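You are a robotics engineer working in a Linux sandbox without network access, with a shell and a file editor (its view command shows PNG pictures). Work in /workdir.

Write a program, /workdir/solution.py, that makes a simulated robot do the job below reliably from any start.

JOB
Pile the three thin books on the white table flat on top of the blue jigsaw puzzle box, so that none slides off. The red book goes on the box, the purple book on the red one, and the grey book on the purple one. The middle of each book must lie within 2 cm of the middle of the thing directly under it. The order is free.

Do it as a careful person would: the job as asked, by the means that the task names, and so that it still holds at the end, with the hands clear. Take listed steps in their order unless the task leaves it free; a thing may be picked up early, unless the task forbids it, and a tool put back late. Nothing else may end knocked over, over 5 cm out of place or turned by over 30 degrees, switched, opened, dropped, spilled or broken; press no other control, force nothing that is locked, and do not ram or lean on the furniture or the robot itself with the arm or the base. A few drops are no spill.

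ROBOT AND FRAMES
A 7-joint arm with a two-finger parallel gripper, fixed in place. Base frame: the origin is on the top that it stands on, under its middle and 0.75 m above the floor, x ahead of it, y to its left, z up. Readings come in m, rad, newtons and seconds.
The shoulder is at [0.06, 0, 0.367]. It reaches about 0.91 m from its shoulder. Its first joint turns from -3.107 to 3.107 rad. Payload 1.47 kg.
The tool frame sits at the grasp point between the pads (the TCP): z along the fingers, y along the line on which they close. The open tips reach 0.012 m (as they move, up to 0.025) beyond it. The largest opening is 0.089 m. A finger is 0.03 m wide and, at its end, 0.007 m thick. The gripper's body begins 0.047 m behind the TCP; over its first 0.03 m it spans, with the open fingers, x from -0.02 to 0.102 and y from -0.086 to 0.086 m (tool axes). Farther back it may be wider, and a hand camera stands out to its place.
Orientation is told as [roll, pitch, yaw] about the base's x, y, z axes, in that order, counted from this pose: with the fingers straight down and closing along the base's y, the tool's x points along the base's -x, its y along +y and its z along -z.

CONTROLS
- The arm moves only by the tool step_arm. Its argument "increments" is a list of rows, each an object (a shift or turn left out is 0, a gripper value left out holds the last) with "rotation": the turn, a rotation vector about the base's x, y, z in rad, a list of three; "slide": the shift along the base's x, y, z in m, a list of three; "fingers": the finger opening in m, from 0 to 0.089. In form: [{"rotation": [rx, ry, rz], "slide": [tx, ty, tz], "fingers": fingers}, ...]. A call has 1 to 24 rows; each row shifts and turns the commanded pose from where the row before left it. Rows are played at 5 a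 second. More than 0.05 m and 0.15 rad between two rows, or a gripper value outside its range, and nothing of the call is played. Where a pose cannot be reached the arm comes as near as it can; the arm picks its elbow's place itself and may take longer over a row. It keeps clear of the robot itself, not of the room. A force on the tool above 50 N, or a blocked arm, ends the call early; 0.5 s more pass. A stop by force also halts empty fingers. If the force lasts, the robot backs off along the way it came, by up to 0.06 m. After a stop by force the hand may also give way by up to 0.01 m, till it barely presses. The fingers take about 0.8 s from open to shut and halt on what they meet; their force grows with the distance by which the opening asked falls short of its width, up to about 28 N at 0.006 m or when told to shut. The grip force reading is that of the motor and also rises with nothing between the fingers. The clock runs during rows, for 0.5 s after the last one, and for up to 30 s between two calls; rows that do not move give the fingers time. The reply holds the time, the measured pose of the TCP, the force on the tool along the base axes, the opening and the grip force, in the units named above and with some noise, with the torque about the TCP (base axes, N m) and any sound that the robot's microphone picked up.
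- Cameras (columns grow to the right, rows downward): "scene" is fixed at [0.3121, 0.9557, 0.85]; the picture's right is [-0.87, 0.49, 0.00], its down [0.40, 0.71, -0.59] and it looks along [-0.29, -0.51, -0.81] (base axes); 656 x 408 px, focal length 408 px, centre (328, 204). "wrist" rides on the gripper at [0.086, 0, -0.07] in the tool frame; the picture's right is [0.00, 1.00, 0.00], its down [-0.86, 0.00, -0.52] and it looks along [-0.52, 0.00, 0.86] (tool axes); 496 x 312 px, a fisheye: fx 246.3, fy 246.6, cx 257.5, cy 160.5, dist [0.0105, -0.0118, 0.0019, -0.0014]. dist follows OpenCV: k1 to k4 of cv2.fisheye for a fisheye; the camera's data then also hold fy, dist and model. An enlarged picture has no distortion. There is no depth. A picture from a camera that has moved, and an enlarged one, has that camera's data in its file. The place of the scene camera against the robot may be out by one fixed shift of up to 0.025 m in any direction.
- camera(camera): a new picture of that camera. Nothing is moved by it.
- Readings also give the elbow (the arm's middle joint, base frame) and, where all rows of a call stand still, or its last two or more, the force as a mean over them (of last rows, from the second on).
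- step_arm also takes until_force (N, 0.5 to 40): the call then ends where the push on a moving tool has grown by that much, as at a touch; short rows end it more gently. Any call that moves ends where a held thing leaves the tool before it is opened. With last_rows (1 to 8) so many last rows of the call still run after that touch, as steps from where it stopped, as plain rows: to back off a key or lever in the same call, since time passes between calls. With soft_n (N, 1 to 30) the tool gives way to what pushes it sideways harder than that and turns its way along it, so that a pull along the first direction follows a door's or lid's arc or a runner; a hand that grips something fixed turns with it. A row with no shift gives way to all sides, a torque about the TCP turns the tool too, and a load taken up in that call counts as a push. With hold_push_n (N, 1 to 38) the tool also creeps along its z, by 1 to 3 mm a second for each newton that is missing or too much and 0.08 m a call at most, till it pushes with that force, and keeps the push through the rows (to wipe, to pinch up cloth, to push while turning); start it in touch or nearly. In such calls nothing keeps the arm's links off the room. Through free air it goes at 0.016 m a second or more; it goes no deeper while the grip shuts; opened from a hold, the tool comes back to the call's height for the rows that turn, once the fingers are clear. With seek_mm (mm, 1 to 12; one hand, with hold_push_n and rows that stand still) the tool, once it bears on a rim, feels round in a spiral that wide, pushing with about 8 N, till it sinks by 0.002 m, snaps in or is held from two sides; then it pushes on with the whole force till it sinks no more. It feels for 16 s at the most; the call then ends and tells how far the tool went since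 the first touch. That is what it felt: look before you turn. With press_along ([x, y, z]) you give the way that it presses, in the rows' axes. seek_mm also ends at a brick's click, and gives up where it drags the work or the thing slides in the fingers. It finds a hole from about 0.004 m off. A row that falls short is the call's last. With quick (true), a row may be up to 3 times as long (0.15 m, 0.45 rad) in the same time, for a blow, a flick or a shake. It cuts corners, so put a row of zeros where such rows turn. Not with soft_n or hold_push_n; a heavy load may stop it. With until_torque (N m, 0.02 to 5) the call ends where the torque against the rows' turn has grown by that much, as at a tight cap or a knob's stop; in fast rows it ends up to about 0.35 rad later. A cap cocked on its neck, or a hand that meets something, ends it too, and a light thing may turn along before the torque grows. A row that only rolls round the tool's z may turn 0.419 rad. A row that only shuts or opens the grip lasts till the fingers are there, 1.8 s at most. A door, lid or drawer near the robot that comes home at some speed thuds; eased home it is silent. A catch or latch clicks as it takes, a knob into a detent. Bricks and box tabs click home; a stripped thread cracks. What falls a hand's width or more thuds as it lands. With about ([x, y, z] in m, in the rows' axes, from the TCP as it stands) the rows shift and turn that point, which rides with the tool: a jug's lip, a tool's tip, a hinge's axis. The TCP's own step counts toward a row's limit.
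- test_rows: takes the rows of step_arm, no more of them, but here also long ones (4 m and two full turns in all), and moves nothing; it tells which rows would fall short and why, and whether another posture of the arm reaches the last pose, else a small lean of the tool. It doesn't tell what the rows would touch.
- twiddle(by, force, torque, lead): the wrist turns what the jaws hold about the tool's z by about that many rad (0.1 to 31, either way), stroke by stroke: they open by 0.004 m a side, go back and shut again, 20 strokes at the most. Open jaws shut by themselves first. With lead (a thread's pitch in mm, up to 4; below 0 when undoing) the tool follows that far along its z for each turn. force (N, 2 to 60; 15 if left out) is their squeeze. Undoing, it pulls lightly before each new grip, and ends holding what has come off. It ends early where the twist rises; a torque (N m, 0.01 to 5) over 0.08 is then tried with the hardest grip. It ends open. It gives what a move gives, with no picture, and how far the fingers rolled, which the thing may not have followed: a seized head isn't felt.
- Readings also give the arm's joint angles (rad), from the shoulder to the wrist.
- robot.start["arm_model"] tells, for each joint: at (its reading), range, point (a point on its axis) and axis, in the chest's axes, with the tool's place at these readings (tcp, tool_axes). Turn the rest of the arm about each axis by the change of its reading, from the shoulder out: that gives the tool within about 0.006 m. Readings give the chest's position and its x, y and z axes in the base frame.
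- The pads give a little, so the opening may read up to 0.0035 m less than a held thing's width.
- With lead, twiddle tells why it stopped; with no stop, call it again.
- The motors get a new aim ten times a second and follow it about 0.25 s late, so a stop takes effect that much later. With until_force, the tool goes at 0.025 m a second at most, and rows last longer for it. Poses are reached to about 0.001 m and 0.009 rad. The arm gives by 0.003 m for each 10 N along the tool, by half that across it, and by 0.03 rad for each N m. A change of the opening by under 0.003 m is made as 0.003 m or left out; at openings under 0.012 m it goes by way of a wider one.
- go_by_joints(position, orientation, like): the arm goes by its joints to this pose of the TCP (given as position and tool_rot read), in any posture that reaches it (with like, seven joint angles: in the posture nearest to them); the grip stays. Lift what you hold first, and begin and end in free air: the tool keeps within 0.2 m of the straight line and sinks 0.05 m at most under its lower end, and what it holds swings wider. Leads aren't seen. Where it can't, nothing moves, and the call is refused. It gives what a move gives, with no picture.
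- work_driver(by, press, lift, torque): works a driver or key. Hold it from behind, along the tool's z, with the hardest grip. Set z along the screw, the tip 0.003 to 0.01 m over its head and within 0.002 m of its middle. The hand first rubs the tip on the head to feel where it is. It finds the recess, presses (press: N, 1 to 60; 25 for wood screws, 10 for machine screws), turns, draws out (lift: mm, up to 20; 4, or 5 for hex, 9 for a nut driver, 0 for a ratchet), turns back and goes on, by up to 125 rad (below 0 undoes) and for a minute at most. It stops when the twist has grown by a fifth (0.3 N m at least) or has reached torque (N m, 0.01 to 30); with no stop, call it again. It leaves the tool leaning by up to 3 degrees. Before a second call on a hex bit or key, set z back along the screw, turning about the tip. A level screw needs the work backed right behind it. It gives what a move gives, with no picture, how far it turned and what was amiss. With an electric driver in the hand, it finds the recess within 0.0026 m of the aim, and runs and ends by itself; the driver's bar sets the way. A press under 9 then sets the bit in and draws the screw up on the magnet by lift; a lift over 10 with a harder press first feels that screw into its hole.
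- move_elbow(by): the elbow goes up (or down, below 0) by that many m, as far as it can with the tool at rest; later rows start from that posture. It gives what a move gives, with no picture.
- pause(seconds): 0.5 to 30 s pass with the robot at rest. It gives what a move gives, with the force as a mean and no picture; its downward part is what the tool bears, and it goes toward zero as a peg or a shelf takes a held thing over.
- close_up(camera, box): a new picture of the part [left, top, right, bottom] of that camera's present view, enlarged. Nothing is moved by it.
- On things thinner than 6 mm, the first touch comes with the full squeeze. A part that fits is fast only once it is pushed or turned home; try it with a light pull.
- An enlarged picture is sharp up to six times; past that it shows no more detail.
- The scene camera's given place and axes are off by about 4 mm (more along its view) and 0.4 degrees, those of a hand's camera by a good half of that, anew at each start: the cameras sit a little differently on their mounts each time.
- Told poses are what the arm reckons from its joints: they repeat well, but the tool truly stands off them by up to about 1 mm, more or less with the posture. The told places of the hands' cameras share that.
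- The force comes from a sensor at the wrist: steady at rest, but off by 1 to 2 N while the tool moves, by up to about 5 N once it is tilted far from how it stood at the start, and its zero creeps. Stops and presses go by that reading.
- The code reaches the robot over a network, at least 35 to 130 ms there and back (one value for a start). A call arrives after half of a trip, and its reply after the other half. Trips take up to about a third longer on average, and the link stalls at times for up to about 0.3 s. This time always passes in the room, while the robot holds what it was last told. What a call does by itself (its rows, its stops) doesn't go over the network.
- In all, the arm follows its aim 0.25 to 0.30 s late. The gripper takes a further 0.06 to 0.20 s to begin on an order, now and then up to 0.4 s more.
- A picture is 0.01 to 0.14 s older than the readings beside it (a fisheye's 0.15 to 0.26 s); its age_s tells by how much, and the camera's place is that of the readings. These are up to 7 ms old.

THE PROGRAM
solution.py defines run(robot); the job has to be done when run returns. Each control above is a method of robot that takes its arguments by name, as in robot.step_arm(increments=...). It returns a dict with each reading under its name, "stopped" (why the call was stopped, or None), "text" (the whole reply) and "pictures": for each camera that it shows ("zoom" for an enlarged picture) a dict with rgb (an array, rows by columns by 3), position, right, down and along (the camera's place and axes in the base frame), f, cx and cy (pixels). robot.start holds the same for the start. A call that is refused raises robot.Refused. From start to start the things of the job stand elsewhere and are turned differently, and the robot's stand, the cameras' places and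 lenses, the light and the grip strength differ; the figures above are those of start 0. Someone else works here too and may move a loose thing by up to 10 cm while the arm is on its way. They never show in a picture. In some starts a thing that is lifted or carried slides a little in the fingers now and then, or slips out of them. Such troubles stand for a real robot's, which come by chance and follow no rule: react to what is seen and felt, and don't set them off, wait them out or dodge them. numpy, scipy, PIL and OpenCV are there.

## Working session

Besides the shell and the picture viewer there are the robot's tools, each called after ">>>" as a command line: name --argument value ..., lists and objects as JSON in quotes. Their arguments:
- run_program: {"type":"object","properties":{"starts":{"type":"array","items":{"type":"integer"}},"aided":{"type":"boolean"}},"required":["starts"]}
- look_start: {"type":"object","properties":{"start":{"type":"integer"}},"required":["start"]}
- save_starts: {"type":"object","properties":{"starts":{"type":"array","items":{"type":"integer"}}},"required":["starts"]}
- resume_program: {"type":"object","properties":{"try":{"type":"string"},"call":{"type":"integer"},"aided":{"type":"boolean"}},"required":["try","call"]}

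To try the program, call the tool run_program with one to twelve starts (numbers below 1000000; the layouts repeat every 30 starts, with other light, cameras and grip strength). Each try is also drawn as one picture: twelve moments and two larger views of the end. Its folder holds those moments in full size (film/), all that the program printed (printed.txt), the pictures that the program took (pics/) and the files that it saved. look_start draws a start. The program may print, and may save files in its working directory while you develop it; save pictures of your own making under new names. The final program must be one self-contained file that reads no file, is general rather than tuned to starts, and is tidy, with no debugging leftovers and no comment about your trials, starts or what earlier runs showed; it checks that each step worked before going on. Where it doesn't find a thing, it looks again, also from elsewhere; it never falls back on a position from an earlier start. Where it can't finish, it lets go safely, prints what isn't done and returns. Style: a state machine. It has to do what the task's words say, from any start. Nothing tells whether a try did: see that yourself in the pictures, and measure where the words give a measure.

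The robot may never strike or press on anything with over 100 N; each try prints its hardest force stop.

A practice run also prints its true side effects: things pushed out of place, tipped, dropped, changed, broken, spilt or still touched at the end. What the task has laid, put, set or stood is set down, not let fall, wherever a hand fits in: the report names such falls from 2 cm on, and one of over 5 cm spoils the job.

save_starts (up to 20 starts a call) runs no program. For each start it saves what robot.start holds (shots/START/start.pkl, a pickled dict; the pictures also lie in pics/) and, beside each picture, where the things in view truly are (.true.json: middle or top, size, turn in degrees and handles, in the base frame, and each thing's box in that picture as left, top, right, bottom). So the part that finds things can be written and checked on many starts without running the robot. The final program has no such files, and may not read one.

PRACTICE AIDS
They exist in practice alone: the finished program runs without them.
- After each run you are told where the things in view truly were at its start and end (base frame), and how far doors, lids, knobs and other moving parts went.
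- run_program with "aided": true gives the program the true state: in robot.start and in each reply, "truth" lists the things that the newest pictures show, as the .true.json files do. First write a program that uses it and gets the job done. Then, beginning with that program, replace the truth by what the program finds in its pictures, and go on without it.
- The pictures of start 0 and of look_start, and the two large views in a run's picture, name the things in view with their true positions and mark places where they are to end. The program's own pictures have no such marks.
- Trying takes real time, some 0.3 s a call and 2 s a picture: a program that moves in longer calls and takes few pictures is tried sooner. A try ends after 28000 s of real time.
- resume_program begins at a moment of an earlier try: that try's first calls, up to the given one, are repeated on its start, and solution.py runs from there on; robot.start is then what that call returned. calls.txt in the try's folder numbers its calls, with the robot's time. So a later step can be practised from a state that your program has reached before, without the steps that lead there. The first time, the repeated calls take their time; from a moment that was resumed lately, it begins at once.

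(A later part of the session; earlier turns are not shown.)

View /workdir/runs/010_start7/film.png

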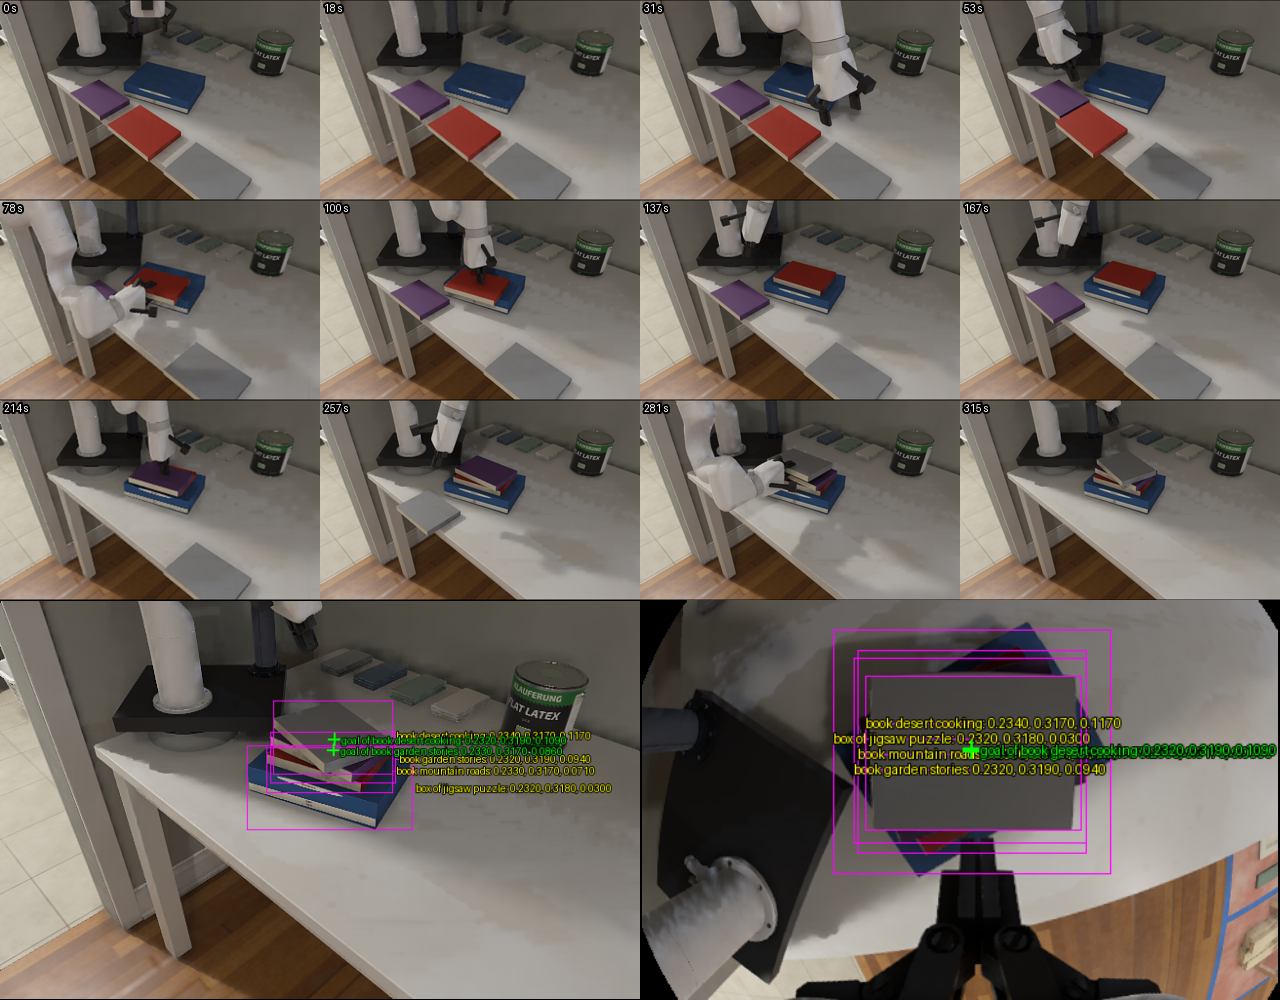

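```bash
cd /workdir; grep -v refine runs/010_start7/printed.txt | cut -c1-230 | sed -n 20,135p
```

```text
      picture 9 wrist [('red', [0.467, 0.241, 0.012], 90), ('jig', [0.232, 0.318, 0.03], 0), ('pur', [0.29, 0.064, 0.012], 90), ('gre', [0.647, 0.421, 0.011], 90)]
     29.6 go_by_joints {'dq': 0.01} p[0.6056, 0.3918, 0.2057] r[0.002, 0.366, -2.515] F[0.1, 0.1, 0.0] M[0.0, 0.02, 0.01] w0.0889 g0 q[0.41, 0.61, 0.24, 1.71, -0.26, 0.48, 0.17] 
     30.8 pause {} p[0.6055, 0.3918, 0.206] r[0.002, 0.366, -2.515] F[0.0, 0.1, 0.0] M[0.0, 0.0, 0.0] w0.0889 g0 q[0.41, 0.6, 0.24, 1.71, -0.26, 0.48, 0.17] 
      picture 10 wrist [('red', [0.467, 0.241, 0.012], 90), ('jig', [0.232, 0.318, 0.03], 0), ('pur', [0.29, 0.064, 0.012], 90), ('gre', [0.647, 0.421, 0.011], 90)]
      picture 11 scene [('red', [0.467, 0.241, 0.012], 90), ('jig', [0.232, 0.318, 0.03], 0), ('pur', [0.29, 0.064, 0.012], 90), ('gre', [0.647, 0.421, 0.011], 90)]
      picture 12 scene [('red', [0.467, 0.241, 0.012], 90), ('jig', [0.232, 0.318, 0.03], 0), ('pur', [0.29, 0.064, 0.012], 90), ('gre', [0.647, 0.421, 0.011], 90)]
  END survey cpu 8.2 red[0.471 0.243 0.012] 45 err[ 4  2 -1] pur[0.29  0.063 0.012] 45 err[ 0 -1 -1] jig[0.232 0.318 0.03 ] 63 err[0 0 0] gre[0.651 0.424 0.011] 45 err[4 3 0]
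  EDGE -45.17 0.2088 shift [ 0.0064  0.0069 -0.0143]
STATE choose 0
  END choose cpu 0.0 red[0.471 0.243 0.012] 45 err[ 4  2 -1] pur[0.29  0.063 0.012] 45 err[ 0 -1 -1] jig[0.232 0.318 0.03 ] 63 err[0 0 0] gre[0.651 0.424 0.011] 45 err[4 3 0]
STATE locate 0
     34.6 go_by_joints {'dq': 0.02} p[0.4437, 0.1946, 0.2071] r[0.002, 0.366, -2.086] F[0.2, 0.4, 0.2] M[-0.06, 0.03, 0.01] w0.0889 g0 q[0.3, -0.06, 0.15, 2.59, 0.63, 0.37, -1.17] 
     35.7 pause {} p[0.4435, 0.1945, 0.2069] r[0.001, 0.365, -2.085] F[0.1, 0.3, 0.0] M[-0.04, 0.02, 0.0] w0.0889 g0 q[0.3, -0.06, 0.15, 2.59, 0.62, 0.37, -1.16] 
      picture 13 wrist [('red', [0.467, 0.241, 0.012], 90), ('jig', [0.232, 0.318, 0.03], 0), ('pur', [0.29, 0.064, 0.012], 90), ('gre', [0.647, 0.421, 0.011], 90)]
      picture 14 scene [('red', [0.467, 0.241, 0.012], 90), ('jig', [0.232, 0.318, 0.03], 0), ('pur', [0.29, 0.064, 0.012], 90), ('gre', [0.647, 0.421, 0.011], 90)]
  END locate cpu 0.4 red[0.471 0.243 0.012] 45 err[ 4  2 -1] pur[0.29  0.063 0.012] 45 err[ 0 -1 -1] jig[0.232 0.318 0.03 ] 63 err[0 0 0] gre[0.651 0.424 0.011] 45 err[4 3 0]
STATE plan 0
  END plan cpu 0.1 red[0.471 0.243 0.012] 45 err[ 4  2 -1] pur[0.29  0.063 0.012] 45 err[ 0 -1 -1] jig[0.232 0.318 0.03 ] 63 err[0 0 0] gre[0.651 0.424 0.011] 45 err[4 3 0]
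STATE slide 0
     38.6 go_by_joints {'dq': 0.02} p[0.4738, 0.255, 0.0995] r[0.003, 0.171, -2.643] F[0.3, 0.4, -0.2] M[-0.06, 0.05, 0.01] w0.0889 g0 q[0.55, 0.41, 0.0, 2.33, -0.06, 0.23, 0.11] 
     40.3 step_arm {'n': 1} p[0.4738, 0.255, 0.0996] r[0.002, 0.171, -2.643] F[0.3, 0.4, -0.1] M[-0.05, 0.05, 0.01] w0.0000 g22 q[0.54, 0.41, 0.01, 2.33, -0.06, 0.23, 0.11] 
     44.0 step_arm {'until_force': 4, 'n': 15} p[0.4743, 0.2556, 0.0497] r[0.0, 0.173, -2.639] F[0.1, 0.2, -0.1] M[-0.02, 0.01, 0.0] w0.0000 g22 q[0.55, 0.56, 0.0, 2.3, -0.07, 0.11, 0.11] STOP stopped in row 15: the force on the t
      picture 15 wrist [('red', [0.467, 0.241, 0.011], 90), ('jig', [0.232, 0.318, 0.03], 0), ('pur', [0.29, 0.064, 0.012], 90), ('gre', [0.647, 0.421, 0.011], 90)]
      picture 16 scene [('red', [0.467, 0.241, 0.012], 90), ('jig', [0.232, 0.318, 0.03], 0), ('pur', [0.29, 0.064, 0.012], 90), ('gre', [0.647, 0.421, 0.011], 90)]
     47.0 step_arm {'hold_push_n': 10.0, 'n': 9} p[0.4644, 0.214, 0.0494] r[-0.002, 0.187, -2.639] F[1.5, 0.8, 9.0] M[-0.06, 0.06, -0.02] w0.0000 g22 q[0.45, 0.51, 0.02, 2.42, -0.08, 0.02, 0.05] 
     47.9 step_arm {'hold_push_n': 10.0, 'n': 1} p[0.4607, 0.2122, 0.0494] r[-0.002, 0.187, -2.639] F[1.1, 0.8, 10.1] M[-0.08, 0.13, 0.0] w0.0000 g22 q[0.45, 0.51, 0.02, 2.43, -0.08, 0.02, 0.05] 
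     49.4 step_arm {'n': 4} p[0.4565, 0.2096, 0.0931] r[-0.005, 0.176, -2.639] F[0.1, 0.3, 0.0] M[-0.04, 0.02, 0.0] w0.0000 g23 q[0.4, 0.35, 0.06, 2.47, -0.07, 0.14, 0.03] 
  END slide cpu 0.5 red[0.458 0.2   0.012] 45 err[ -9 -41  -1] pur[0.29  0.063 0.012] 45 err[ 0 -1 -1] jig[0.232 0.318 0.03 ] 63 err[0 0 0] gre[0.651 0.424 0.011] 45 err[4 3 0]
STATE locate 0
     51.8 go_by_joints {'dq': 0.05} p[0.4274, 0.1541, 0.2075] r[0.002, 0.368, -2.148] F[0.2, 0.4, 0.3] M[-0.07, 0.04, 0.0] w0.0000 g23 q[0.32, -0.16, 0.05, 2.7, 0.64, 0.37, -1.19] 
     52.9 pause {} p[0.4272, 0.1543, 0.2066] r[0.002, 0.367, -2.152] F[0.1, 0.4, -0.1] M[-0.04, 0.02, -0.01] w0.0000 g22 q[0.32, -0.16, 0.05, 2.7, 0.64, 0.37, -1.19] 
      picture 17 wrist [('red', [0.453, 0.197, 0.012], 90), ('jig', [0.232, 0.318, 0.03], 0), ('pur', [0.29, 0.064, 0.012], 90), ('gre', [0.647, 0.421, 0.011], 90)]
      picture 18 scene [('red', [0.453, 0.197, 0.012], 90), ('jig', [0.232, 0.318, 0.03], 0), ('pur', [0.29, 0.064, 0.012], 90), ('gre', [0.647, 0.421, 0.011], 90)]
  END locate cpu 0.4 red[0.455 0.197 0.012] 44 err[ 2  0 -1] pur[0.29  0.063 0.012] 45 err[ 0 -1 -1] jig[0.232 0.318 0.03 ] 63 err[0 0 0] gre[0.651 0.424 0.011] 45 err[4 3 0]
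STATE plan 0
  END plan cpu 0.1 red[0.455 0.197 0.012] 44 err[ 2  0 -1] pur[0.29  0.063 0.012] 45 err[ 0 -1 -1] jig[0.232 0.318 0.03 ] 63 err[0 0 0] gre[0.651 0.424 0.011] 45 err[4 3 0]
STATE grasp 0
     55.0 step_arm {'n': 1} p[0.4272, 0.1543, 0.2066] r[0.002, 0.367, -2.152] F[0.2, 0.4, 0.0] M[-0.05, 0.03, 0.0] w0.0552 g0 q[0.32, -0.16, 0.05, 2.7, 0.64, 0.37, -1.19] 
     56.8 go_by_joints {'dq': 0.01} p[0.4937, 0.1828, 0.1423] r[-0.794, 0.117, -2.491] F[-0.1, -0.3, -1.2] M[0.14, 0.06, -0.04] w0.0552 g0 q[-0.04, 0.56, 0.15, 1.95, 0.71, 1.14, -1.07] 
     58.5 go_by_joints {'dq': 0.01} p[0.5283, 0.1016, 0.1214] r[-1.567, 0.001, -2.632] F[0.8, -0.1, -1.5] M[0.19, 0.13, 0.09] w0.0552 g0 q[-0.37, 1.27, 0.22, 1.22, 0.79, 1.91, -0.97] 
     60.3 step_arm {'n': 5} p[0.5293, 0.1011, 0.0113] r[-1.571, 0.0, -2.629] F[0.4, 0.0, -1.7] M[0.21, 0.13, 0.05] w0.0552 g0 q[-0.33, 1.7, 0.23, 0.74, 0.74, 1.97, -0.94] 
     61.4 pause {} p[0.5294, 0.1009, 0.0115] r[-1.571, 0.0, -2.629] F[0.4, 0.1, -1.8] M[0.23, 0.14, 0.04] w0.0552 g0 q[-0.33, 1.7, 0.23, 0.74, 0.74, 1.97, -0.94] 
     64.5 step_arm {'until_force': 6, 'n': 12} p[0.5018, 0.1489, 0.0116] r[-1.571, 0.0, -2.629] F[0.8, 0.3, -1.4] M[0.18, 0.12, 0.12] w0.0552 g0 q[-0.3, 1.52, 0.24, 1.1, 0.76, 1.79, -1.04] 
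      picture 19 scene [('red', [0.453, 0.197, 0.012], 90), ('jig', [0.232, 0.318, 0.03], 0), ('pur', [0.29, 0.064, 0.012], 90), ('gre', [0.647, 0.421, 0.011], 90)]
     66.3 step_arm {'n': 1} p[0.5016, 0.1487, 0.0114] r[-1.571, 0.0, -2.629] F[0.7, 0.2, -1.0] M[0.2, 0.12, 0.13] w0.0229 g27 q[-0.3, 1.52, 0.24, 1.1, 0.76, 1.79, -1.04] 
     67.7 step_arm {'n': 3} p[0.5014, 0.1493, 0.0265] r[-1.573, 0.005, -2.628] F[0.9, -0.1, -6.1] M[-0.04, -0.11, 0.09] w0.0229 g28 q[-0.31, 1.47, 0.24, 1.16, 0.77, 1.78, -1.05] 
  END grasp cpu 0.3 red[0.455 0.198 0.027] 44 err[ 2  1 15] pur[0.29  0.063 0.012] 45 err[ 0 -1 -1] jig[0.232 0.318 0.03 ] 63 err[0 0 0] gre[0.651 0.424 0.011] 45 err[4 3 0]
STATE carry 0
     70.4 step_arm {'n': 10} p[0.4508, 0.1854, 0.1086] r[-1.55, 0.009, -2.524] F[1.0, 0.1, -6.0] M[-0.03, -0.11, 0.11] w0.0229 g27 q[-0.26, 1.12, 0.25, 1.59, 0.78, 1.71, -1.11] 
     72.9 step_arm {'n': 9} p[0.3471, 0.2581, 0.1088] r[-1.483, 0.019, -2.299] F[0.6, 0.1, -6.0] M[-0.01, -0.12, 0.05] w0.0229 g28 q[-0.12, 0.97, 0.32, 1.87, 0.73, 1.53, -1.18] 
      picture 20 scene [('red', [0.286, 0.288, 0.102], 90), ('jig', [0.232, 0.318, 0.03], 0), ('pur', [0.29, 0.064, 0.012], 90), ('gre', [0.647, 0.421, 0.011], 90)]
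  END carry cpu 0.5 red[0.287 0.289 0.103] 63 err[1 1 1] pur[0.29  0.063 0.012] 45 err[ 0 -1 -1] jig[0.232 0.318 0.03 ] 63 err[0 0 0] gre[0.651 0.424 0.011] 45 err[4 3 0]
STATE lay 0
     75.9 step_arm {'until_force': 8, 'n': 9} p[0.3476, 0.2581, 0.0838] r[-1.487, 0.023, -2.299] F[1.1, -0.3, -5.9] M[0.03, -0.09, 0.07] w0.0229 g28 q[-0.11, 1.05, 0.31, 1.82, 0.72, 1.52, -1.2] 
     77.0 step_arm {'n': 1} p[0.347, 0.2582, 0.0831] r[-1.487, 0.023, -2.299] F[1.0, -0.1, -3.9] M[0.14, 0.23, 0.08] w0.0341 g1 q[-0.1, 1.05, 0.31, 1.82, 0.72, 1.52, -1.2] 
     78.2 step_arm {'n': 1} p[0.3466, 0.2584, 0.0826] r[-1.489, 0.021, -2.299] F[-0.1, 0.2, -3.6] M[0.16, 0.26, 0.06] w0.0464 g1 q[-0.1, 1.05, 0.31, 1.82, 0.72, 1.52, -1.2] 
     79.7 step_arm {'n': 1} p[0.3478, 0.2586, 0.0838] r[-1.489, 0.021, -2.299] F[0.7, 0.0, -1.6] M[0.17, 0.2, 0.06] w0.0583 g0 q[-0.1, 1.05, 0.31, 1.82, 0.72, 1.52, -1.2] 
     80.8 pause {} p[0.3477, 0.2586, 0.0837] r[-1.489, 0.021, -2.299] F[0.6, -0.1, -1.6] M[0.17, 0.21, 0.05] w0.0583 g0 q[-0.1, 1.05, 0.31, 1.82, 0.72, 1.52, -1.2] 
     82.3 step_arm {'n': 4} p[0.39, 0.236, 0.0835] r[-1.482, 0.026, -2.307] F[0.6, 0.1, -1.3] M[0.12, 0.16, 0.07] w0.0583 g0 q[-0.13, 1.11, 0.29, 1.66, 0.68, 1.61, -1.15] 
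     84.3 step_arm {'n': 7} p[0.3907, 0.2373, 0.1743] r[-1.485, 0.021, -2.298] F[0.8, 0.2, -1.4] M[0.15, 0.17, 0.1] w0.0583 g0 q[-0.16, 0.87, 0.31, 1.79, 0.73, 1.69, -1.08] 
     87.1 go_by_joints {'dq': 0.01} p[0.2879, 0.2486, 0.174] r[0.232, -0.681, -3.131] F[0.2, -0.1, -0.6] M[0.0, 0.09, -0.03] w0.0583 g0 q[0.52, 0.36, 0.17, 2.1, 0.16, 1.37, 0.52] 
     89.8 go_by_joints {'dq': 0.1} p[0.2452, 0.3231, 0.2666] r[0.0, 0.365, 2.475] F[0.2, 0.1, -0.1] M[-0.02, 0.03, -0.01] w0.0583 g0 q[1.13, -0.16, 0.11, 2.4, -0.38, 1.05, 2.12] 
     90.9 pause {} p[0.2454, 0.3233, 0.267] r[0.0, 0.365, 2.475] F[0.2, 0.2, -0.1] M[-0.03, 0.04, -0.01] w0.0583 g0 q[1.13, -0.16, 0.11, 2.4, -0.38, 1.05, 2.11] 
      picture 21 wrist [('red', [0.289, 0.287, 0.071], 90), ('jig', [0.232, 0.318, 0.03], 0), ('pur', [0.29, 0.064, 0.012], 90), ('gre', [0.647, 0.421, 0.011], 90)]
  END lay cpu 0.4 red[0.288 0.288 0.072] 64 err[-1  1  1] pur[0.29  0.063 0.012] 45 err[ 0 -1 -1] jig[0.232 0.318 0.03 ] 63 err[0 0 0] gre[0.651 0.424 0.011] 45 err[4 3 0]
STATE choose 0
  END choose cpu 0.0 red[0.288 0.288 0.072] 64 err[-1  1  1] pur[0.29  0.063 0.012] 45 err[ 0 -1 -1] jig[0.232 0.318 0.03 ] 63 err[0 0 0] gre[0.651 0.424 0.011] 45 err[4 3 0]
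STATE centre 0
     93.8 go_by_joints {'dq': 0.02} p[0.2894, 0.2963, 0.1594] r[0.002, 0.177, -2.677] F[0.1, 0.3, 0.4] M[-0.05, 0.02, -0.02] w0.0583 g0 q[1.04, -0.05, -0.12, 2.72, -0.27, 0.32, 0.7] 
     95.5 step_arm {'n': 1} p[0.2894, 0.2965, 0.1595] r[0.002, 0.177, -2.677] F[0.0, 0.3, 0.4] M[-0.06, 0.01, -0.01] w0.0000 g21 q[1.04, -0.05, -0.12, 2.72, -0.27, 0.32, 0.7] 
     99.4 step_arm {'until_force': 4, 'n': 15} p[0.2896, 0.2973, 0.109] r[0.002, 0.177, -2.677] F[-0.6, -0.9, 4.0] M[-0.04, 0.06, -0.01] w0.0000 g22 q[1.03, 0.15, -0.15, 2.71, -0.38, 0.14, 0.8] STOP stopped in row 15: the force on
      picture 22 wrist [('red', [0.289, 0.287, 0.071], 90), ('jig', [0.232, 0.318, 0.03], 0), ('pur', [0.29, 0.064, 0.012], 90), ('gre', [0.647, 0.421, 0.011], 90)]
      picture 23 scene [('red', [0.289, 0.287, 0.071], 90), ('jig', [0.232, 0.318, 0.03], 0), ('pur', [0.29, 0.064, 0.012], 90), ('gre', [0.647, 0.421, 0.011], 90)]
    102.8 step_arm {'hold_push_n': 10.0, 'n': 11} p[0.2348, 0.3271, 0.109] r[-0.005, 0.175, -2.68] F[3.5, -1.5, 10.2] M[-0.15, 0.05, 0.05] w0.0000 g22 q[1.2, 0.14, -0.15, 2.71, -0.46, 0.17, 1.04] 
    104.3 step_arm {'n': 4} p[0.2328, 0.3259, 0.155] r[-0.003, 0.173, -2.678] F[0.6, -0.1, -0.3] M[0.02, 0.09, 0.01] w0.0000 g21 q[1.18, -0.04, -0.09, 2.72, -0.31, 0.33, 0.91] 
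    108.7 go_by_joints {'dq': 0.01} p[0.282, 0.2912, 0.267] r[0.003, 0.363, -0.503] F[-0.2, 0.4, 0.0] M[-0.03, -0.03, 0.01] w0.0000 g21 q[0.76, -0.18, -0.03, 2.43, 0.39, 1.05, -2.13] 
    109.8 pause {} p[0.282, 0.2913, 0.2669] r[0.002, 0.363, -0.503] F[-0.3, 0.3, -0.1] M[-0.04, -0.03, 0.01] w0.0000 g20 q[0.76, -0.18, -0.03, 2.43, 0.39, 1.05, -2.13] 
      picture 24 wrist [('red', [0.237, 0.316, 0.071], 90), ('jig', [0.232, 0.318, 0.03], 0), ('pur', [0.29, 0.064, 0.012], 90), ('gre', [0.647, 0.421, 0.011], 90)]
  END centre cpu 0.9 red[0.239 0.318 0.072] 61 err[2 2 1] pur[0.29  0.063 0.012] 45 err[ 0 -1 -1] jig[0.232 0.318 0.03 ] 63 err[0 0 0] gre[0.651 0.424 0.011] 45 err[4 3 0]
STATE choose 0
  END choose cpu 0.0 red[0.239 0.318 0.072] 61 err[2 2 1] pur[0.29  0.063 0.012] 45 err[ 0 -1 -1] jig[0.232 0.318 0.03 ] 63 err[0 0 0] gre[0.651 0.424 0.011] 45 err[4 3 0]
STATE centre 0
    114.4 go_by_joints {'dq': 0.13} p[0.2476, 0.3235, 0.1593] r[-0.002, 0.176, -2.6] F[-0.1, 0.1, 0.2] M[-0.02, -0.02, -0.02] w0.0000 g21 q[1.25, -0.05, -0.2, 2.72, -0.29, 0.33, 0.77] 
    115.3 step_arm {'n': 1} p[0.2479, 0.3238, 0.1596] r[-0.004, 0.176, -2.6] F[0.1, 0.2, 0.3] M[-0.03, 0.01, 0.0] w0.0000 g21 q[1.25, -0.05, -0.2, 2.72, -0.29, 0.33, 0.77] 
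    119.1 step_arm {'until_force': 4, 'n': 15} p[0.2479, 0.3238, 0.1091] r[0.007, 0.168, -2.599] F[0.6, 0.3, -0.2] M[-0.03, 0.1, 0.0] w0.0000 g21 q[1.31, 0.15, -0.27, 2.7, -0.31, 0.16, 0.8] STOP stopped in row 15: the force on the
      picture 25 wrist [('red', [0.237, 0.316, 0.071], 90), ('jig', [0.232, 0.318, 0.03], 0), ('pur', [0.29, 0.064, 0.012], 90), ('gre', [0.647, 0.421, 0.011], 90)]
      picture 26 scene [('red', [0.237, 0.316, 0.071], 90), ('jig', [0.232, 0.318, 0.03], 0), ('pur', [0.29, 0.064, 0.012], 90), ('gre', [0.647, 0.421, 0.011], 90)]
    121.5 step_arm {'hold_push_n': 10.0, 'n': 4} p[0.2418, 0.3253, 0.1091] r[0.002, 0.175, -2.601] F[1.6, 0.9, 8.6] M[-0.06, 0.1, -0.03] w0.0000 g22 q[1.33, 0.14, -0.28, 2.71, -0.33, 0.14, 0.84] 
    122.4 step_arm {'hold_push_n': 10.0, 'n': 1} p[0.2415, 0.3248, 0.1091] r[-0.002, 0.176, -2.601] F[1.2, 3.1, 9.6] M[-0.02, 0.13, -0.04] w0.0000 g22 q[1.33, 0.14, -0.28, 2.72, -0.34, 0.14, 0.84] 
    123.8 step_arm {'n': 4} p[0.2402, 0.3204, 0.1537] r[0.006, 0.173, -2.601] F[0.1, 0.5, 0.1] M[-0.07, 0.01, -0.03] w0.0000 g21 q[1.33, -0.04, -0.27, 2.73, -0.33, 0.32, 0.82] 
    128.2 go_by_joints {'dq': 0.01} p[0.2812, 0.293, 0.2666] r[0.002, 0.365, -0.495] F[0.0, 0.3, -0.1] M[-0.04, 0.02, 0.0] w0.0000 g21 q[0.78, -0.18, -0.04, 2.42, 0.39, 1.06, -2.13] 
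    129.3 pause {} p[0.281, 0.2931, 0.2664] r[0.0, 0.365, -0.495] F[0.0, 0.3, -0.1] M[-0.04, 0.01, 0.0] w0.0000 g21 q[0.78, -0.18, -0.04, 2.42, 0.39, 1.06, -2.13] 
      picture 27 wrist [('red', [0.232, 0.317, 0.071], 90), ('jig', [0.232, 0.318, 0.03], 0), ('pur', [0.29, 0.064, 0.012], 90), ('gre', [0.647, 0.421, 0.011], 90)]
  END centre cpu 1.3 red[0.234 0.319 0.072] 61 err[2 2 1] pur[0.29  0.063 0.012] 45 err[ 0 -1 -1] jig[0.232 0.318 0.03 ] 63 err[0 0 0] gre[0.651 0.424 0.011] 45 err[4 3 0]
STATE choose 0
  END choose cpu 0.0 red[0.234 0.319 0.072] 61 err[2 2 1] pur[0.29  0.063 0.012] 45 err[ 0 -1 -1] jig[0.232 0.318 0.03 ] 63 err[0 0 0] gre[0.651 0.424 0.011] 45 err[4 3 0]
STATE locate 1
    135.7 go_by_joints {'dq': 0.06} p[0.2756, 0.1163, 0.2066] r[-0.002, 0.365, 1.839] F[0.2, 0.5, 0.0] M[-0.08, 0.03, -0.01] w0.0000 g21 q[0.97, -0.48, -0.23, 2.84, -0.51, 1.01, 2.4] 
    136.8 pause {} p[0.2757, 0.1163, 0.2067] r[-0.002, 0.365, 1.839] F[0.1, 0.4, -0.1] M[-0.06, 0.01, 0.0] w0.0000 g21 q[0.97, -0.48, -0.23, 2.84, -0.51, 1.01, 2.4] 
      picture 28 wrist [('red', [0.232, 0.317, 0.071], 90), ('jig', [0.232, 0.318, 0.03], 0), ('pur', [0.29, 0.064, 0.012], 90), ('gre', [0.647, 0.421, 0.011], 90)]
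      picture 29 scene [('red', [0.232, 0.317, 0.071], 90), ('jig', [0.232, 0.318, 0.03], 0), ('pur', [0.29, 0.064, 0.012], 90), ('gre', [0.647, 0.421, 0.011], 90)]
  END locate cpu 0.8 red[0.234 0.319 0.072] 61 err[2 2 1] pur[0.288 0.064 0.012] 45 err[-2  0 -1] jig[0.232 0.318 0.03 ] 63 err[0 0 0] gre[0.651 0.424 0.011] 45 err[4 3 0]
STATE plan 1
  END plan cpu 0.1 red[0.234 0.319 0.072] 61 err[2 2 1] pur[0.288 0.064 0.012] 45 err[-2  0 -1] jig[0.232 0.318 0.03 ] 63 err[0 0 0] gre[0.651 0.424 0.011] 45 err[4 3 0]
STATE slide 1
    139.4 go_by_joints {'dq': 0.05} p[0.3215, 0.1826, 0.3574] r[0.0, 0.366, 1.84] F[0.2, 0.1, -0.1] M[-0.02, 0.02, -0.02] w0.0000 g20 q[0.99, -0.39, -0.13, 2.33, -0.35, 1.42, 2.26] 
    141.6 go_by_joints {'dq': 0.01} p[0.2818, 0.3098, 0.3029] r[-0.105, -0.36, 2.63] F[0.2, 0.0, 0.0] M[-0.01, 0.04, 0.01] w0.0000 g20 q[0.83, -0.27, -0.07, 2.42, 0.42, 1.03, 1.07] 
    143.8 go_by_joints {'dq': 0.05} p[0.3711, 0.337, 0.2746] r[-0.745, -0.124, 3.025] F[0.2, 0.5, -0.5] M[-0.01, 0.03, 0.01] w0.0000 g21 q[0.69, -0.14, -0.03, 2.52, 1.2, 0.63, -0.15] 
    146.0 go_by_joints {'dq': 0.19} p[0.4276, 0.2056, 0.1847] r[-0.559, 0.389, 3.009] F[0.4, 0.8, -0.2] M[-0.08, 0.04, -0.02] w0.0000 g21 q[0.62, -0.01, -0.08, 2.61, 1.98, 0.23, -1.35] 
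    148.1 go_by_joints {'dq': 0.18} p[0.2924, 0.073, 0.0997] r[0.002, 0.176, -2.906] F[0.4, 0.3, 0.2] M[-0.05, 0.07, -0.01] w0.0000 g21 q[0.16, 0.11, 0.34, 2.72, 2.64, -0.17, -2.4] 
    148.9 step_arm {'n': 1} p[0.2924, 0.073, 0.0998] r[0.0, 0.176, -2.908] F[0.3, 0.3, 0.5] M[-0.04, 0.05, -0.01] w0.0000 g20 q[0.15, 0.11, 0.34, 2.72, 2.65, -0.17, -2.4] 
    152.6 step_arm {'until_force': 4, 'n': 15} p[0.292, 0.0732, 0.0496] r[0.0, 0.174, -2.906] F[-0.3, 0.7, 2.6] M[-0.06, 0.08, 0.0] w0.0000 g22 q[0.7, 0.31, -0.2, 2.69, 2.69, 0.03, -2.41] STOP stopped in row 15: the force on the t
      picture 30 wrist [('red', [0.232, 0.317, 0.071], 90), ('jig', [0.232, 0.318, 0.03], 0), ('pur', [0.29, 0.064, 0.011], 90), ('gre', [0.647, 0.421, 0.011], 90)]
      picture 31 scene [('red', [0.232, 0.317, 0.071], 90), ('jig', [0.232, 0.318, 0.03], 0), ('pur', [0.29, 0.064, 0.011], 90), ('gre', [0.647, 0.421, 0.011], 90)]
    155.5 step_arm {'hold_push_n': 10.0, 'n': 6} p[0.3092, 0.0579, 0.0493] r[-0.003, 0.175, -2.906] F[-1.7, 3.4, 9.8] M[0.04, 0.14, -0.05] w0.0000 g22 q[0.57, 0.32, -0.14, 2.67, 2.57, 0.02, -2.36] 
    157.6 step_arm {'n': 4} p[0.3093, 0.057, 0.0963] r[-0.002, 0.173, -2.908] F[-0.1, 0.4, -0.2] M[-0.05, 0.0, 0.0] w0.0000 g20 q[-0.12, 0.15, 0.56, 2.7, 2.46, -0.18, -2.28] 
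```

```bash
cd /workdir; ls; ls runs | tail -20; wc -l src/*.py dev/*
```

```text
__pycache__
dev
pics
runs
shots
solution.py
src
start0
003_start1
004_start30
004_start31
005_start23
006_start0
007_start0
008_start0
009_start0
009_start11
009_start7
010_start0
010_start11
010_start7
     221 src/10_model.py
     115 src/20_room.py
     255 src/30_vision.py
     280 src/40_plan.py
      69 src/50_arm.py
     121 src/60_eyes.py
     200 src/70_job.py
    5493 dev/a.png
      16 dev/bev.py
       4 dev/build.sh
      18 dev/col.py
      35 dev/data.py
      46 dev/e1.py
      31 dev/e2.py
      20 dev/e3.py
      32 dev/e4.py
      35 dev/e5.py
      48 dev/explib.py
      77 dev/kin.py
      54 dev/log.py
      14 dev/mont.py
      20 dev/o1.txt
      20 dev/o2.txt
      16 dev/ov.py
      45 dev/p1.py
      23 dev/reach.py
   13089 dev/scene0.png
   14254 dev/scene1.png
   13116 dev/scene2.png
   12029 dev/scene3.png
       6 dev/sheet.py
      12 dev/t1.py
       9 dev/t2.py
      15 dev/t3.py
       8 dev/t4.py
       9 dev/t5.py
       8 dev/t6.py
       9 dev/tab.py
   13825 dev/wrist0.png
      10 dev/zero.py
   73707 total
```

```bash
cd /workdir; cat src/00*.py 2>/dev/null; cat src/10_model.py src/20_room.py
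```

```text
"""Pile three books on the jigsaw box: red, then purple, then grey.

A book is too wide to be gripped from above. So each one is slid, under the fingertips, until it juts
out over the table's edge, taken there with a level hand, laid on the pile with the gripped strip
jutting out, and slid to the middle. A state machine runs these steps and checks each of them.
"""
import copy
import itertools

import cv2
import numpy as np
from scipy.ndimage import gaussian_filter1d, grey_opening, maximum_filter
from scipy.spatial.transform import Rotation

# ---------------------------------------------------------------- geometry

UP = np.array([0.0, 0.0, 1.0])
TOOL_DOWN = np.diag([-1.0, 1.0, -1.0])


def rot(axis, angle):
    """Rotation matrices about the x (0), y (1) or z (2) axis."""
    angle = np.asarray(angle, float)
    i, j = (axis + 1) % 3, (axis + 2) % 3
    r = np.zeros(angle.shape + (3, 3))
    r[..., axis, axis] = 1
    r[..., i, i] = r[..., j, j] = np.cos(angle)
    r[..., j, i] = np.sin(angle)
    r[..., i, j] = -np.sin(angle)
    return r


def wrap(angle, period=2 * np.pi):
    return (angle + period / 2) % period - period / 2


def direction(angle):
    return np.array([np.cos(angle), np.sin(angle), 0.0])


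def bearing(v):
    return np.arctan2(v[1], v[0])


def flat_distance(a, b):
    return float(np.hypot(a[0] - b[0], a[1] - b[1]))


def turn_between(r_from, r_to):
    return Rotation.from_matrix(r_to @ r_from.T).as_rotvec()


def turned(vector):
    return Rotation.from_rotvec(vector).as_matrix()


def level_hand(heading, side):
    """Tool axes with level fingers that close vertically; side 1 has the camera on their left."""
    return rot(2, heading) @ np.array([[0, 0, 1.0], [side, 0, 0], [0, side, 0]])


def hanging_hand(heading, lean):
    """Tool axes with the fingers down, leaning out along a heading, and the camera on that side."""
    return rot(2, heading) @ rot(1, -lean) @ np.diag([1.0, -1.0, -1.0])


class Block:
    """A cuboid; its axes are its length, width and height."""

    def __init__(self, centre, size, yaw=0.0):
        self.centre = np.array(centre, float)
        self.half = np.array(size, float) / 2
        self.axes = rot(2, yaw)

    @property
    def yaw(self):
        return bearing(self.axes[:, 0])

    @property
    def top(self):
        return self.centre[2] + self.half[2]

    @property
    def bottom(self):
        return self.centre[2] - self.half[2]

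    def posed(self, centre, axes):
        other = copy.copy(self)
        other.centre, other.axes = np.array(centre, float), axes
        return other

    def moved(self, shift):
        return self.posed(self.centre + shift, self.axes)

    def local(self, points):
        return (points - self.centre) @ self.axes

    def grid(self, xs, ys, zs):
        """Points given as fractions of the half sizes."""
        return self.centre + (np.array(list(itertools.product(xs, ys, zs))) * self.half) @ self.axes.T

    def distance(self, points):
        d = np.abs(self.local(points)) - self.half
        return np.linalg.norm(np.maximum(d, 0), axis=-1) + np.minimum(d.max(-1), 0)

    def inset(self, points):
        """How far points lie inside the outline, seen from above."""
        return (self.half[:2] - np.abs(self.local(points)[..., :2])).min(-1)

    def hides(self, eye, points, grow):
        start, ray = self.local(eye), (points - eye) @ self.axes + 1e-9
        a, b = (-self.half - grow - start) / ray, (self.half + grow - start) / ray
        near, far = np.minimum(a, b).max(-1), np.maximum(a, b).min(-1)
        return (near < far) & (near < 1) & (far > 0)


class Thing(Block):
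    """A book or the box, with its colour as `likeness` takes it."""

    def __init__(self, name, size, colour):
        super().__init__([0, 0, size[2] / 2], size)
        self.name, self.colour = name, colour

    def lying(self, xy, yaw, floor):
        return self.posed([xy[0], xy[1], floor + self.half[2]], rot(2, yaw))


BOX = Thing("jigsaw box", (0.27, 0.19, 0.06), (131, 35, 0.22))
BOOKS = (Thing("red book", (0.2, 0.148, 0.023), (-9, 22, 0.36)),
         Thing("purple book", (0.2, 0.136, 0.023), (50, 40, 0.16)),
         Thing("grey book", (0.19, 0.146, 0.022), None))
FLOOR_COLOUR = (-46, 25, 0.24)

# ---------------------------------------------------------------- the arm

SHOULDER = np.array([0.06, 0.0, 0.367])
UPPER_ARM = np.array([0.0525, 0.0, 0.293])
FOREARM = np.array([-0.0775, 0.0, 0.3425])
WRIST_TO_TCP = np.array([-0.076, 0.0, 0.2468])
JOINT_LIMITS = np.array([[-2.9, 2.9], [-1.9, 1.9], [-2.9, 2.9], [0.75, 2.85],
                         [-2.85, 2.85], [-1.0, 2.45], [-2.9, 2.9]])
HAND_CAMERA = np.array([0.086, 0.0, -0.07])
OPEN = 0.089
LINK_BALLS = {
    "upper": [(0, 0, 0, 0.07), (-0.045, 0, -0.08, 0.06), (0, 0.06, 0, 0.06)],
    "elbow": [(-0.07, 0.04, 0.06, 0.06), (-0.0775, 0, 0.13, 0.055)],
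    "fore": [(0, 0, -0.16, 0.05), (0, -0.05, -0.11, 0.04), (0, -0.08, -0.055, 0.04), (0, -0.075, 0, 0.05),
             (0, -0.03, 0, 0.047)],
    "wrist": [(0, 0.005, 0, 0.053), (-0.04, 0, 0.02, 0.05), (-0.076, 0, -0.018, 0.048), (-0.076, 0, 0.04, 0.044)],
}


def forward(q):
    """Origin and axes of the links and the tool, for one posture or many."""
    q = np.asarray(q, float)
    r3 = rot(2, q[..., 0]) @ rot(1, q[..., 1]) @ rot(2, q[..., 2])
    r4 = r3 @ rot(1, q[..., 3])
    r5 = r4 @ rot(2, q[..., 4])
    r6 = r5 @ rot(1, q[..., 5])
    elbow = SHOULDER + r3 @ UPPER_ARM
    wrist = elbow + r4 @ FOREARM
    return {"upper": (elbow, r3), "elbow": (elbow, r4), "fore": (wrist, r5), "wrist": (wrist, r6),
            "tool": (wrist + r6 @ WRIST_TO_TCP, r6 @ rot(2, q[..., 6] + np.pi))}


def postures(position, axes):
    """Elbow-up postures that reach a tool pose, solved in closed form for many angles of joint 7."""
    q7 = np.linspace(-2.85, 2.85, 191)
    r6 = axes @ rot(2, -q7 - np.pi)
    reach = position - r6 @ WRIST_TO_TCP - SHOULDER
    a, b = np.linalg.norm(UPPER_ARM), np.linalg.norm(FOREARM)
    straight = np.arctan2(UPPER_ARM[0], UPPER_ARM[2]) - np.arctan2(FOREARM[0], FOREARM[2])
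    found = []
    with np.errstate(invalid="ignore"):
        q4 = straight + np.arccos(((reach ** 2).sum(1) - a * a - b * b) / (2 * a * b))
        in4 = rot(1, -q4) @ UPPER_ARM + FOREARM
        in6 = np.einsum("nji,nj->ni", r6, reach)
        spread = np.arccos(in4[:, 2] / np.hypot(in6[:, 0], in6[:, 2]))
        for branch in (1, -1):
            q6 = wrap(branch * spread - np.arctan2(in6[:, 0], in6[:, 2]))
            in5 = np.einsum("nij,nj->ni", rot(1, q6), in6)
            q5 = wrap(np.arctan2(0, in4[:, 0]) - np.arctan2(in5[:, 1], in5[:, 0]))
            r3 = r6 @ rot(1, -q6) @ rot(2, -q5) @ rot(1, -q4)
            for s in (1, -1):
                q1 = np.arctan2(s * r3[:, 1, 2], s * r3[:, 0, 2])
                q3 = np.arctan2(s * r3[:, 2, 1], -s * r3[:, 2, 0])
                found.append(np.stack([q1, s * np.arccos(r3[:, 2, 2]), q3, q4, q5, q6, q7], 1))
    q = np.concatenate(found)
    return q[((q > JOINT_LIMITS[:, 0]) & (q < JOINT_LIMITS[:, 1])).all(1) & (np.abs(q[:, 2]) < 1.5)]


def fingertip(opening):
    """How far the tips reach beyond the TCP."""
    return np.sqrt(0.055 ** 2 - (opening / 2 - 0.009) ** 2) - 0.03


def hand_balls(opening):
    """Balls (x, y, z, radius) that make up the hand, in tool axes; the twelve of the pads come first."""
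    tip, pad, knuckle = fingertip(opening), opening / 2, 0.0545 + 0.37 * opening
    balls = [(x, s * (pad + 0.0035), tip - back, 0.0035)
             for s in (1, -1) for x in (0.0125, -0.0125) for back in (0.0025, 0.019, 0.035)]
    for s in (1, -1):
        balls += [(0, s * (pad + 0.007), tip - 0.016, 0.007), (0, s * (pad + 0.009), tip - 0.033, 0.009),
                  (0, s * (pad + 0.018), tip - 0.054, 0.017), (0, s * (knuckle - 0.009), -0.047, 0.009),
                  (0, s * (knuckle - 0.014), -0.066, 0.011), (0, s * 0.031, -0.069, 0.023),
                  (0, s * 0.022, -0.098, 0.031), (0, s * 0.012, -0.128, 0.039)]
    balls += [(0, 0, -0.069, 0.023), (0, 0, -0.165, 0.042), (0, -0.045, -0.163, 0.014),
              (0.09, 0, -0.076, 0.021), (0.058, 0, -0.098, 0.014), (-0.052, 0, -0.095, 0.03)]
    return np.array(balls)


def placed_balls(origin, axes, balls):
    balls = np.asarray(balls, float)
    return origin[..., None, :] + balls[:, :3] @ np.swapaxes(axes, -1, -2), balls[:, 3]


def link_balls(q):
    frames = forward(q)
    parts = [placed_balls(*frames[name], balls) for name, balls in LINK_BALLS.items()]
    return np.concatenate([c for c, _ in parts], -2), np.concatenate([r for _, r in parts])

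# ---------------------------------------------------------------- the room

STAND = [Block((-0.005, 0.04, 0.05), (0.29, 0.36, 0.1)), Block((0.06, 0, 0.25), (0.14, 0.14, 0.38)),
         Block((-0.11, 0.17, 0.6), (0.07, 0.07, 1.2))]
FREE_DEPTH = 0.6  # the table is free this far in from its front edge; behind that stand other things
TABLE_DEPTH = 0.85
CLUTTER_HEIGHT = 0.17
ROOM_BEHIND = 0.18  # how far the arm may go behind its stand, along the table


class Room:
    """What is known of the table and of the things on it."""

    def __init__(self):
        self.things = {}
        self.out = self.along = self.offset = None
        self.furniture = [Block((0, 0, CLUTTER_HEIGHT - 0.5), (4, 4, 1))]

    def set_edge(self, out, offset):
        self.out, self.offset = out, offset
        along = np.cross(UP, out)
        self.along = along * np.sign(sum(thing.centre @ along for thing in self.things.values()))

        def slab(depth, place, top):
            centre = self.point(place + 2, depth + 2) + UP * (top - 2)
            return Block(centre, (4, 4, 4), bearing(out))

        self.furniture = [slab(0, -2, 0), slab(FREE_DEPTH, -2, CLUTTER_HEIGHT), slab(TABLE_DEPTH, -2, 2),
                          slab(-2, -4 - ROOM_BEHIND, 2)]

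    def point(self, place, depth):
        return self.along * place + self.out * (self.offset - depth)

    def depth(self, points):
        return self.offset - points @ self.out

    def in_work_area(self, points):
        free = (STAND[0].inset(points) < -0.04) & (np.linalg.norm(points, axis=-1) < 1.0)
        if self.out is None:
            return free
        return free & (self.depth(points) > 0) & (self.depth(points) < FREE_DEPTH) & (points @ self.along > 0)

    def others(self, *things):
        names = [thing.name for thing in things]
        return [thing for thing in self.things.values() if thing.name not in names]

    def obstacles(self, *but):
        return self.furniture + STAND + self.others(*but)

    def under(self, thing):
        """The thing that another lies flat on, or None."""
        return next((other for other in self.others(thing)
                     if abs(other.top - thing.bottom) < 0.003 and other.inset(thing.centre) > 0), None)

    def riders(self, thing):
        """The things that are piled on a thing."""
        above = [other for other in self.others(thing) if self.under(other) is thing]
        return above + [rider for other in above for rider in self.riders(other)]

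    def footing(self, thing, points):
        """How far points lie inside the outline of what a thing lies on."""
        support = self.under(thing)
        return self.depth(points) if support is None else support.inset(points)

    def is_free(self, thing):
        """Whether a thing can be where it is without reaching into another."""
        steps = np.linspace(-0.85, 0.85, 9)
        return all(other.distance(thing.grid(steps, steps, [0])).min() > -0.002 for other in self.others(thing))

    def lookouts(self, scene):
        """Points from above which the hand camera sees all of the place where the work is."""
        if self.out is not None:
            return [self.point(place, depth) for depth in (0.08, 0.38) for place in (0.28, 0.5, 0.7)]
        middle = scene.eye - scene.axes[:, 2] * scene.eye[2] / scene.axes[2, 2]
        return [middle] + [middle + 0.15 * direction(angle) for angle in np.arange(4) * np.pi / 2]

    def move(self, thing, target):
        """Put a thing to a new place, with what is piled on it."""
        for rider in self.riders(thing):
            self.things[rider.name] = held_at(in_tool(rider, (thing.centre, thing.axes)), (target.centre, target.axes))
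        self.things[thing.name] = target

    def with_thing(self, thing):
        other = copy.copy(self)
        other.things = {**self.things, thing.name: thing}
        return other


def gap(centres, radii, blocks):
    """The least distance between balls and blocks."""
    return np.min([(block.distance(centres) - radii).min(-1) for block in blocks], axis=0)


def hand_gap(pose, opening, blocks):
    return gap(*placed_balls(*pose, hand_balls(opening)), blocks)


def held_at(held, pose):
    """Where a thing, given in tool axes, is when the tool has this pose."""
    return held.posed(pose[0] + pose[1] @ held.centre, pose[1] @ held.axes)


def in_tool(thing, pose):
    return thing.posed((thing.centre - pose[0]) @ pose[1], pose[1].T @ thing.axes)


def tool_at(held, thing):
    """The pose of the tool that puts a thing, given in tool axes, to a place."""
    axes = thing.axes @ held.axes.T
    return thing.centre - axes @ held.centre, axes


def shifted(pose, shift):
    return pose[0] + shift, pose[1]
```

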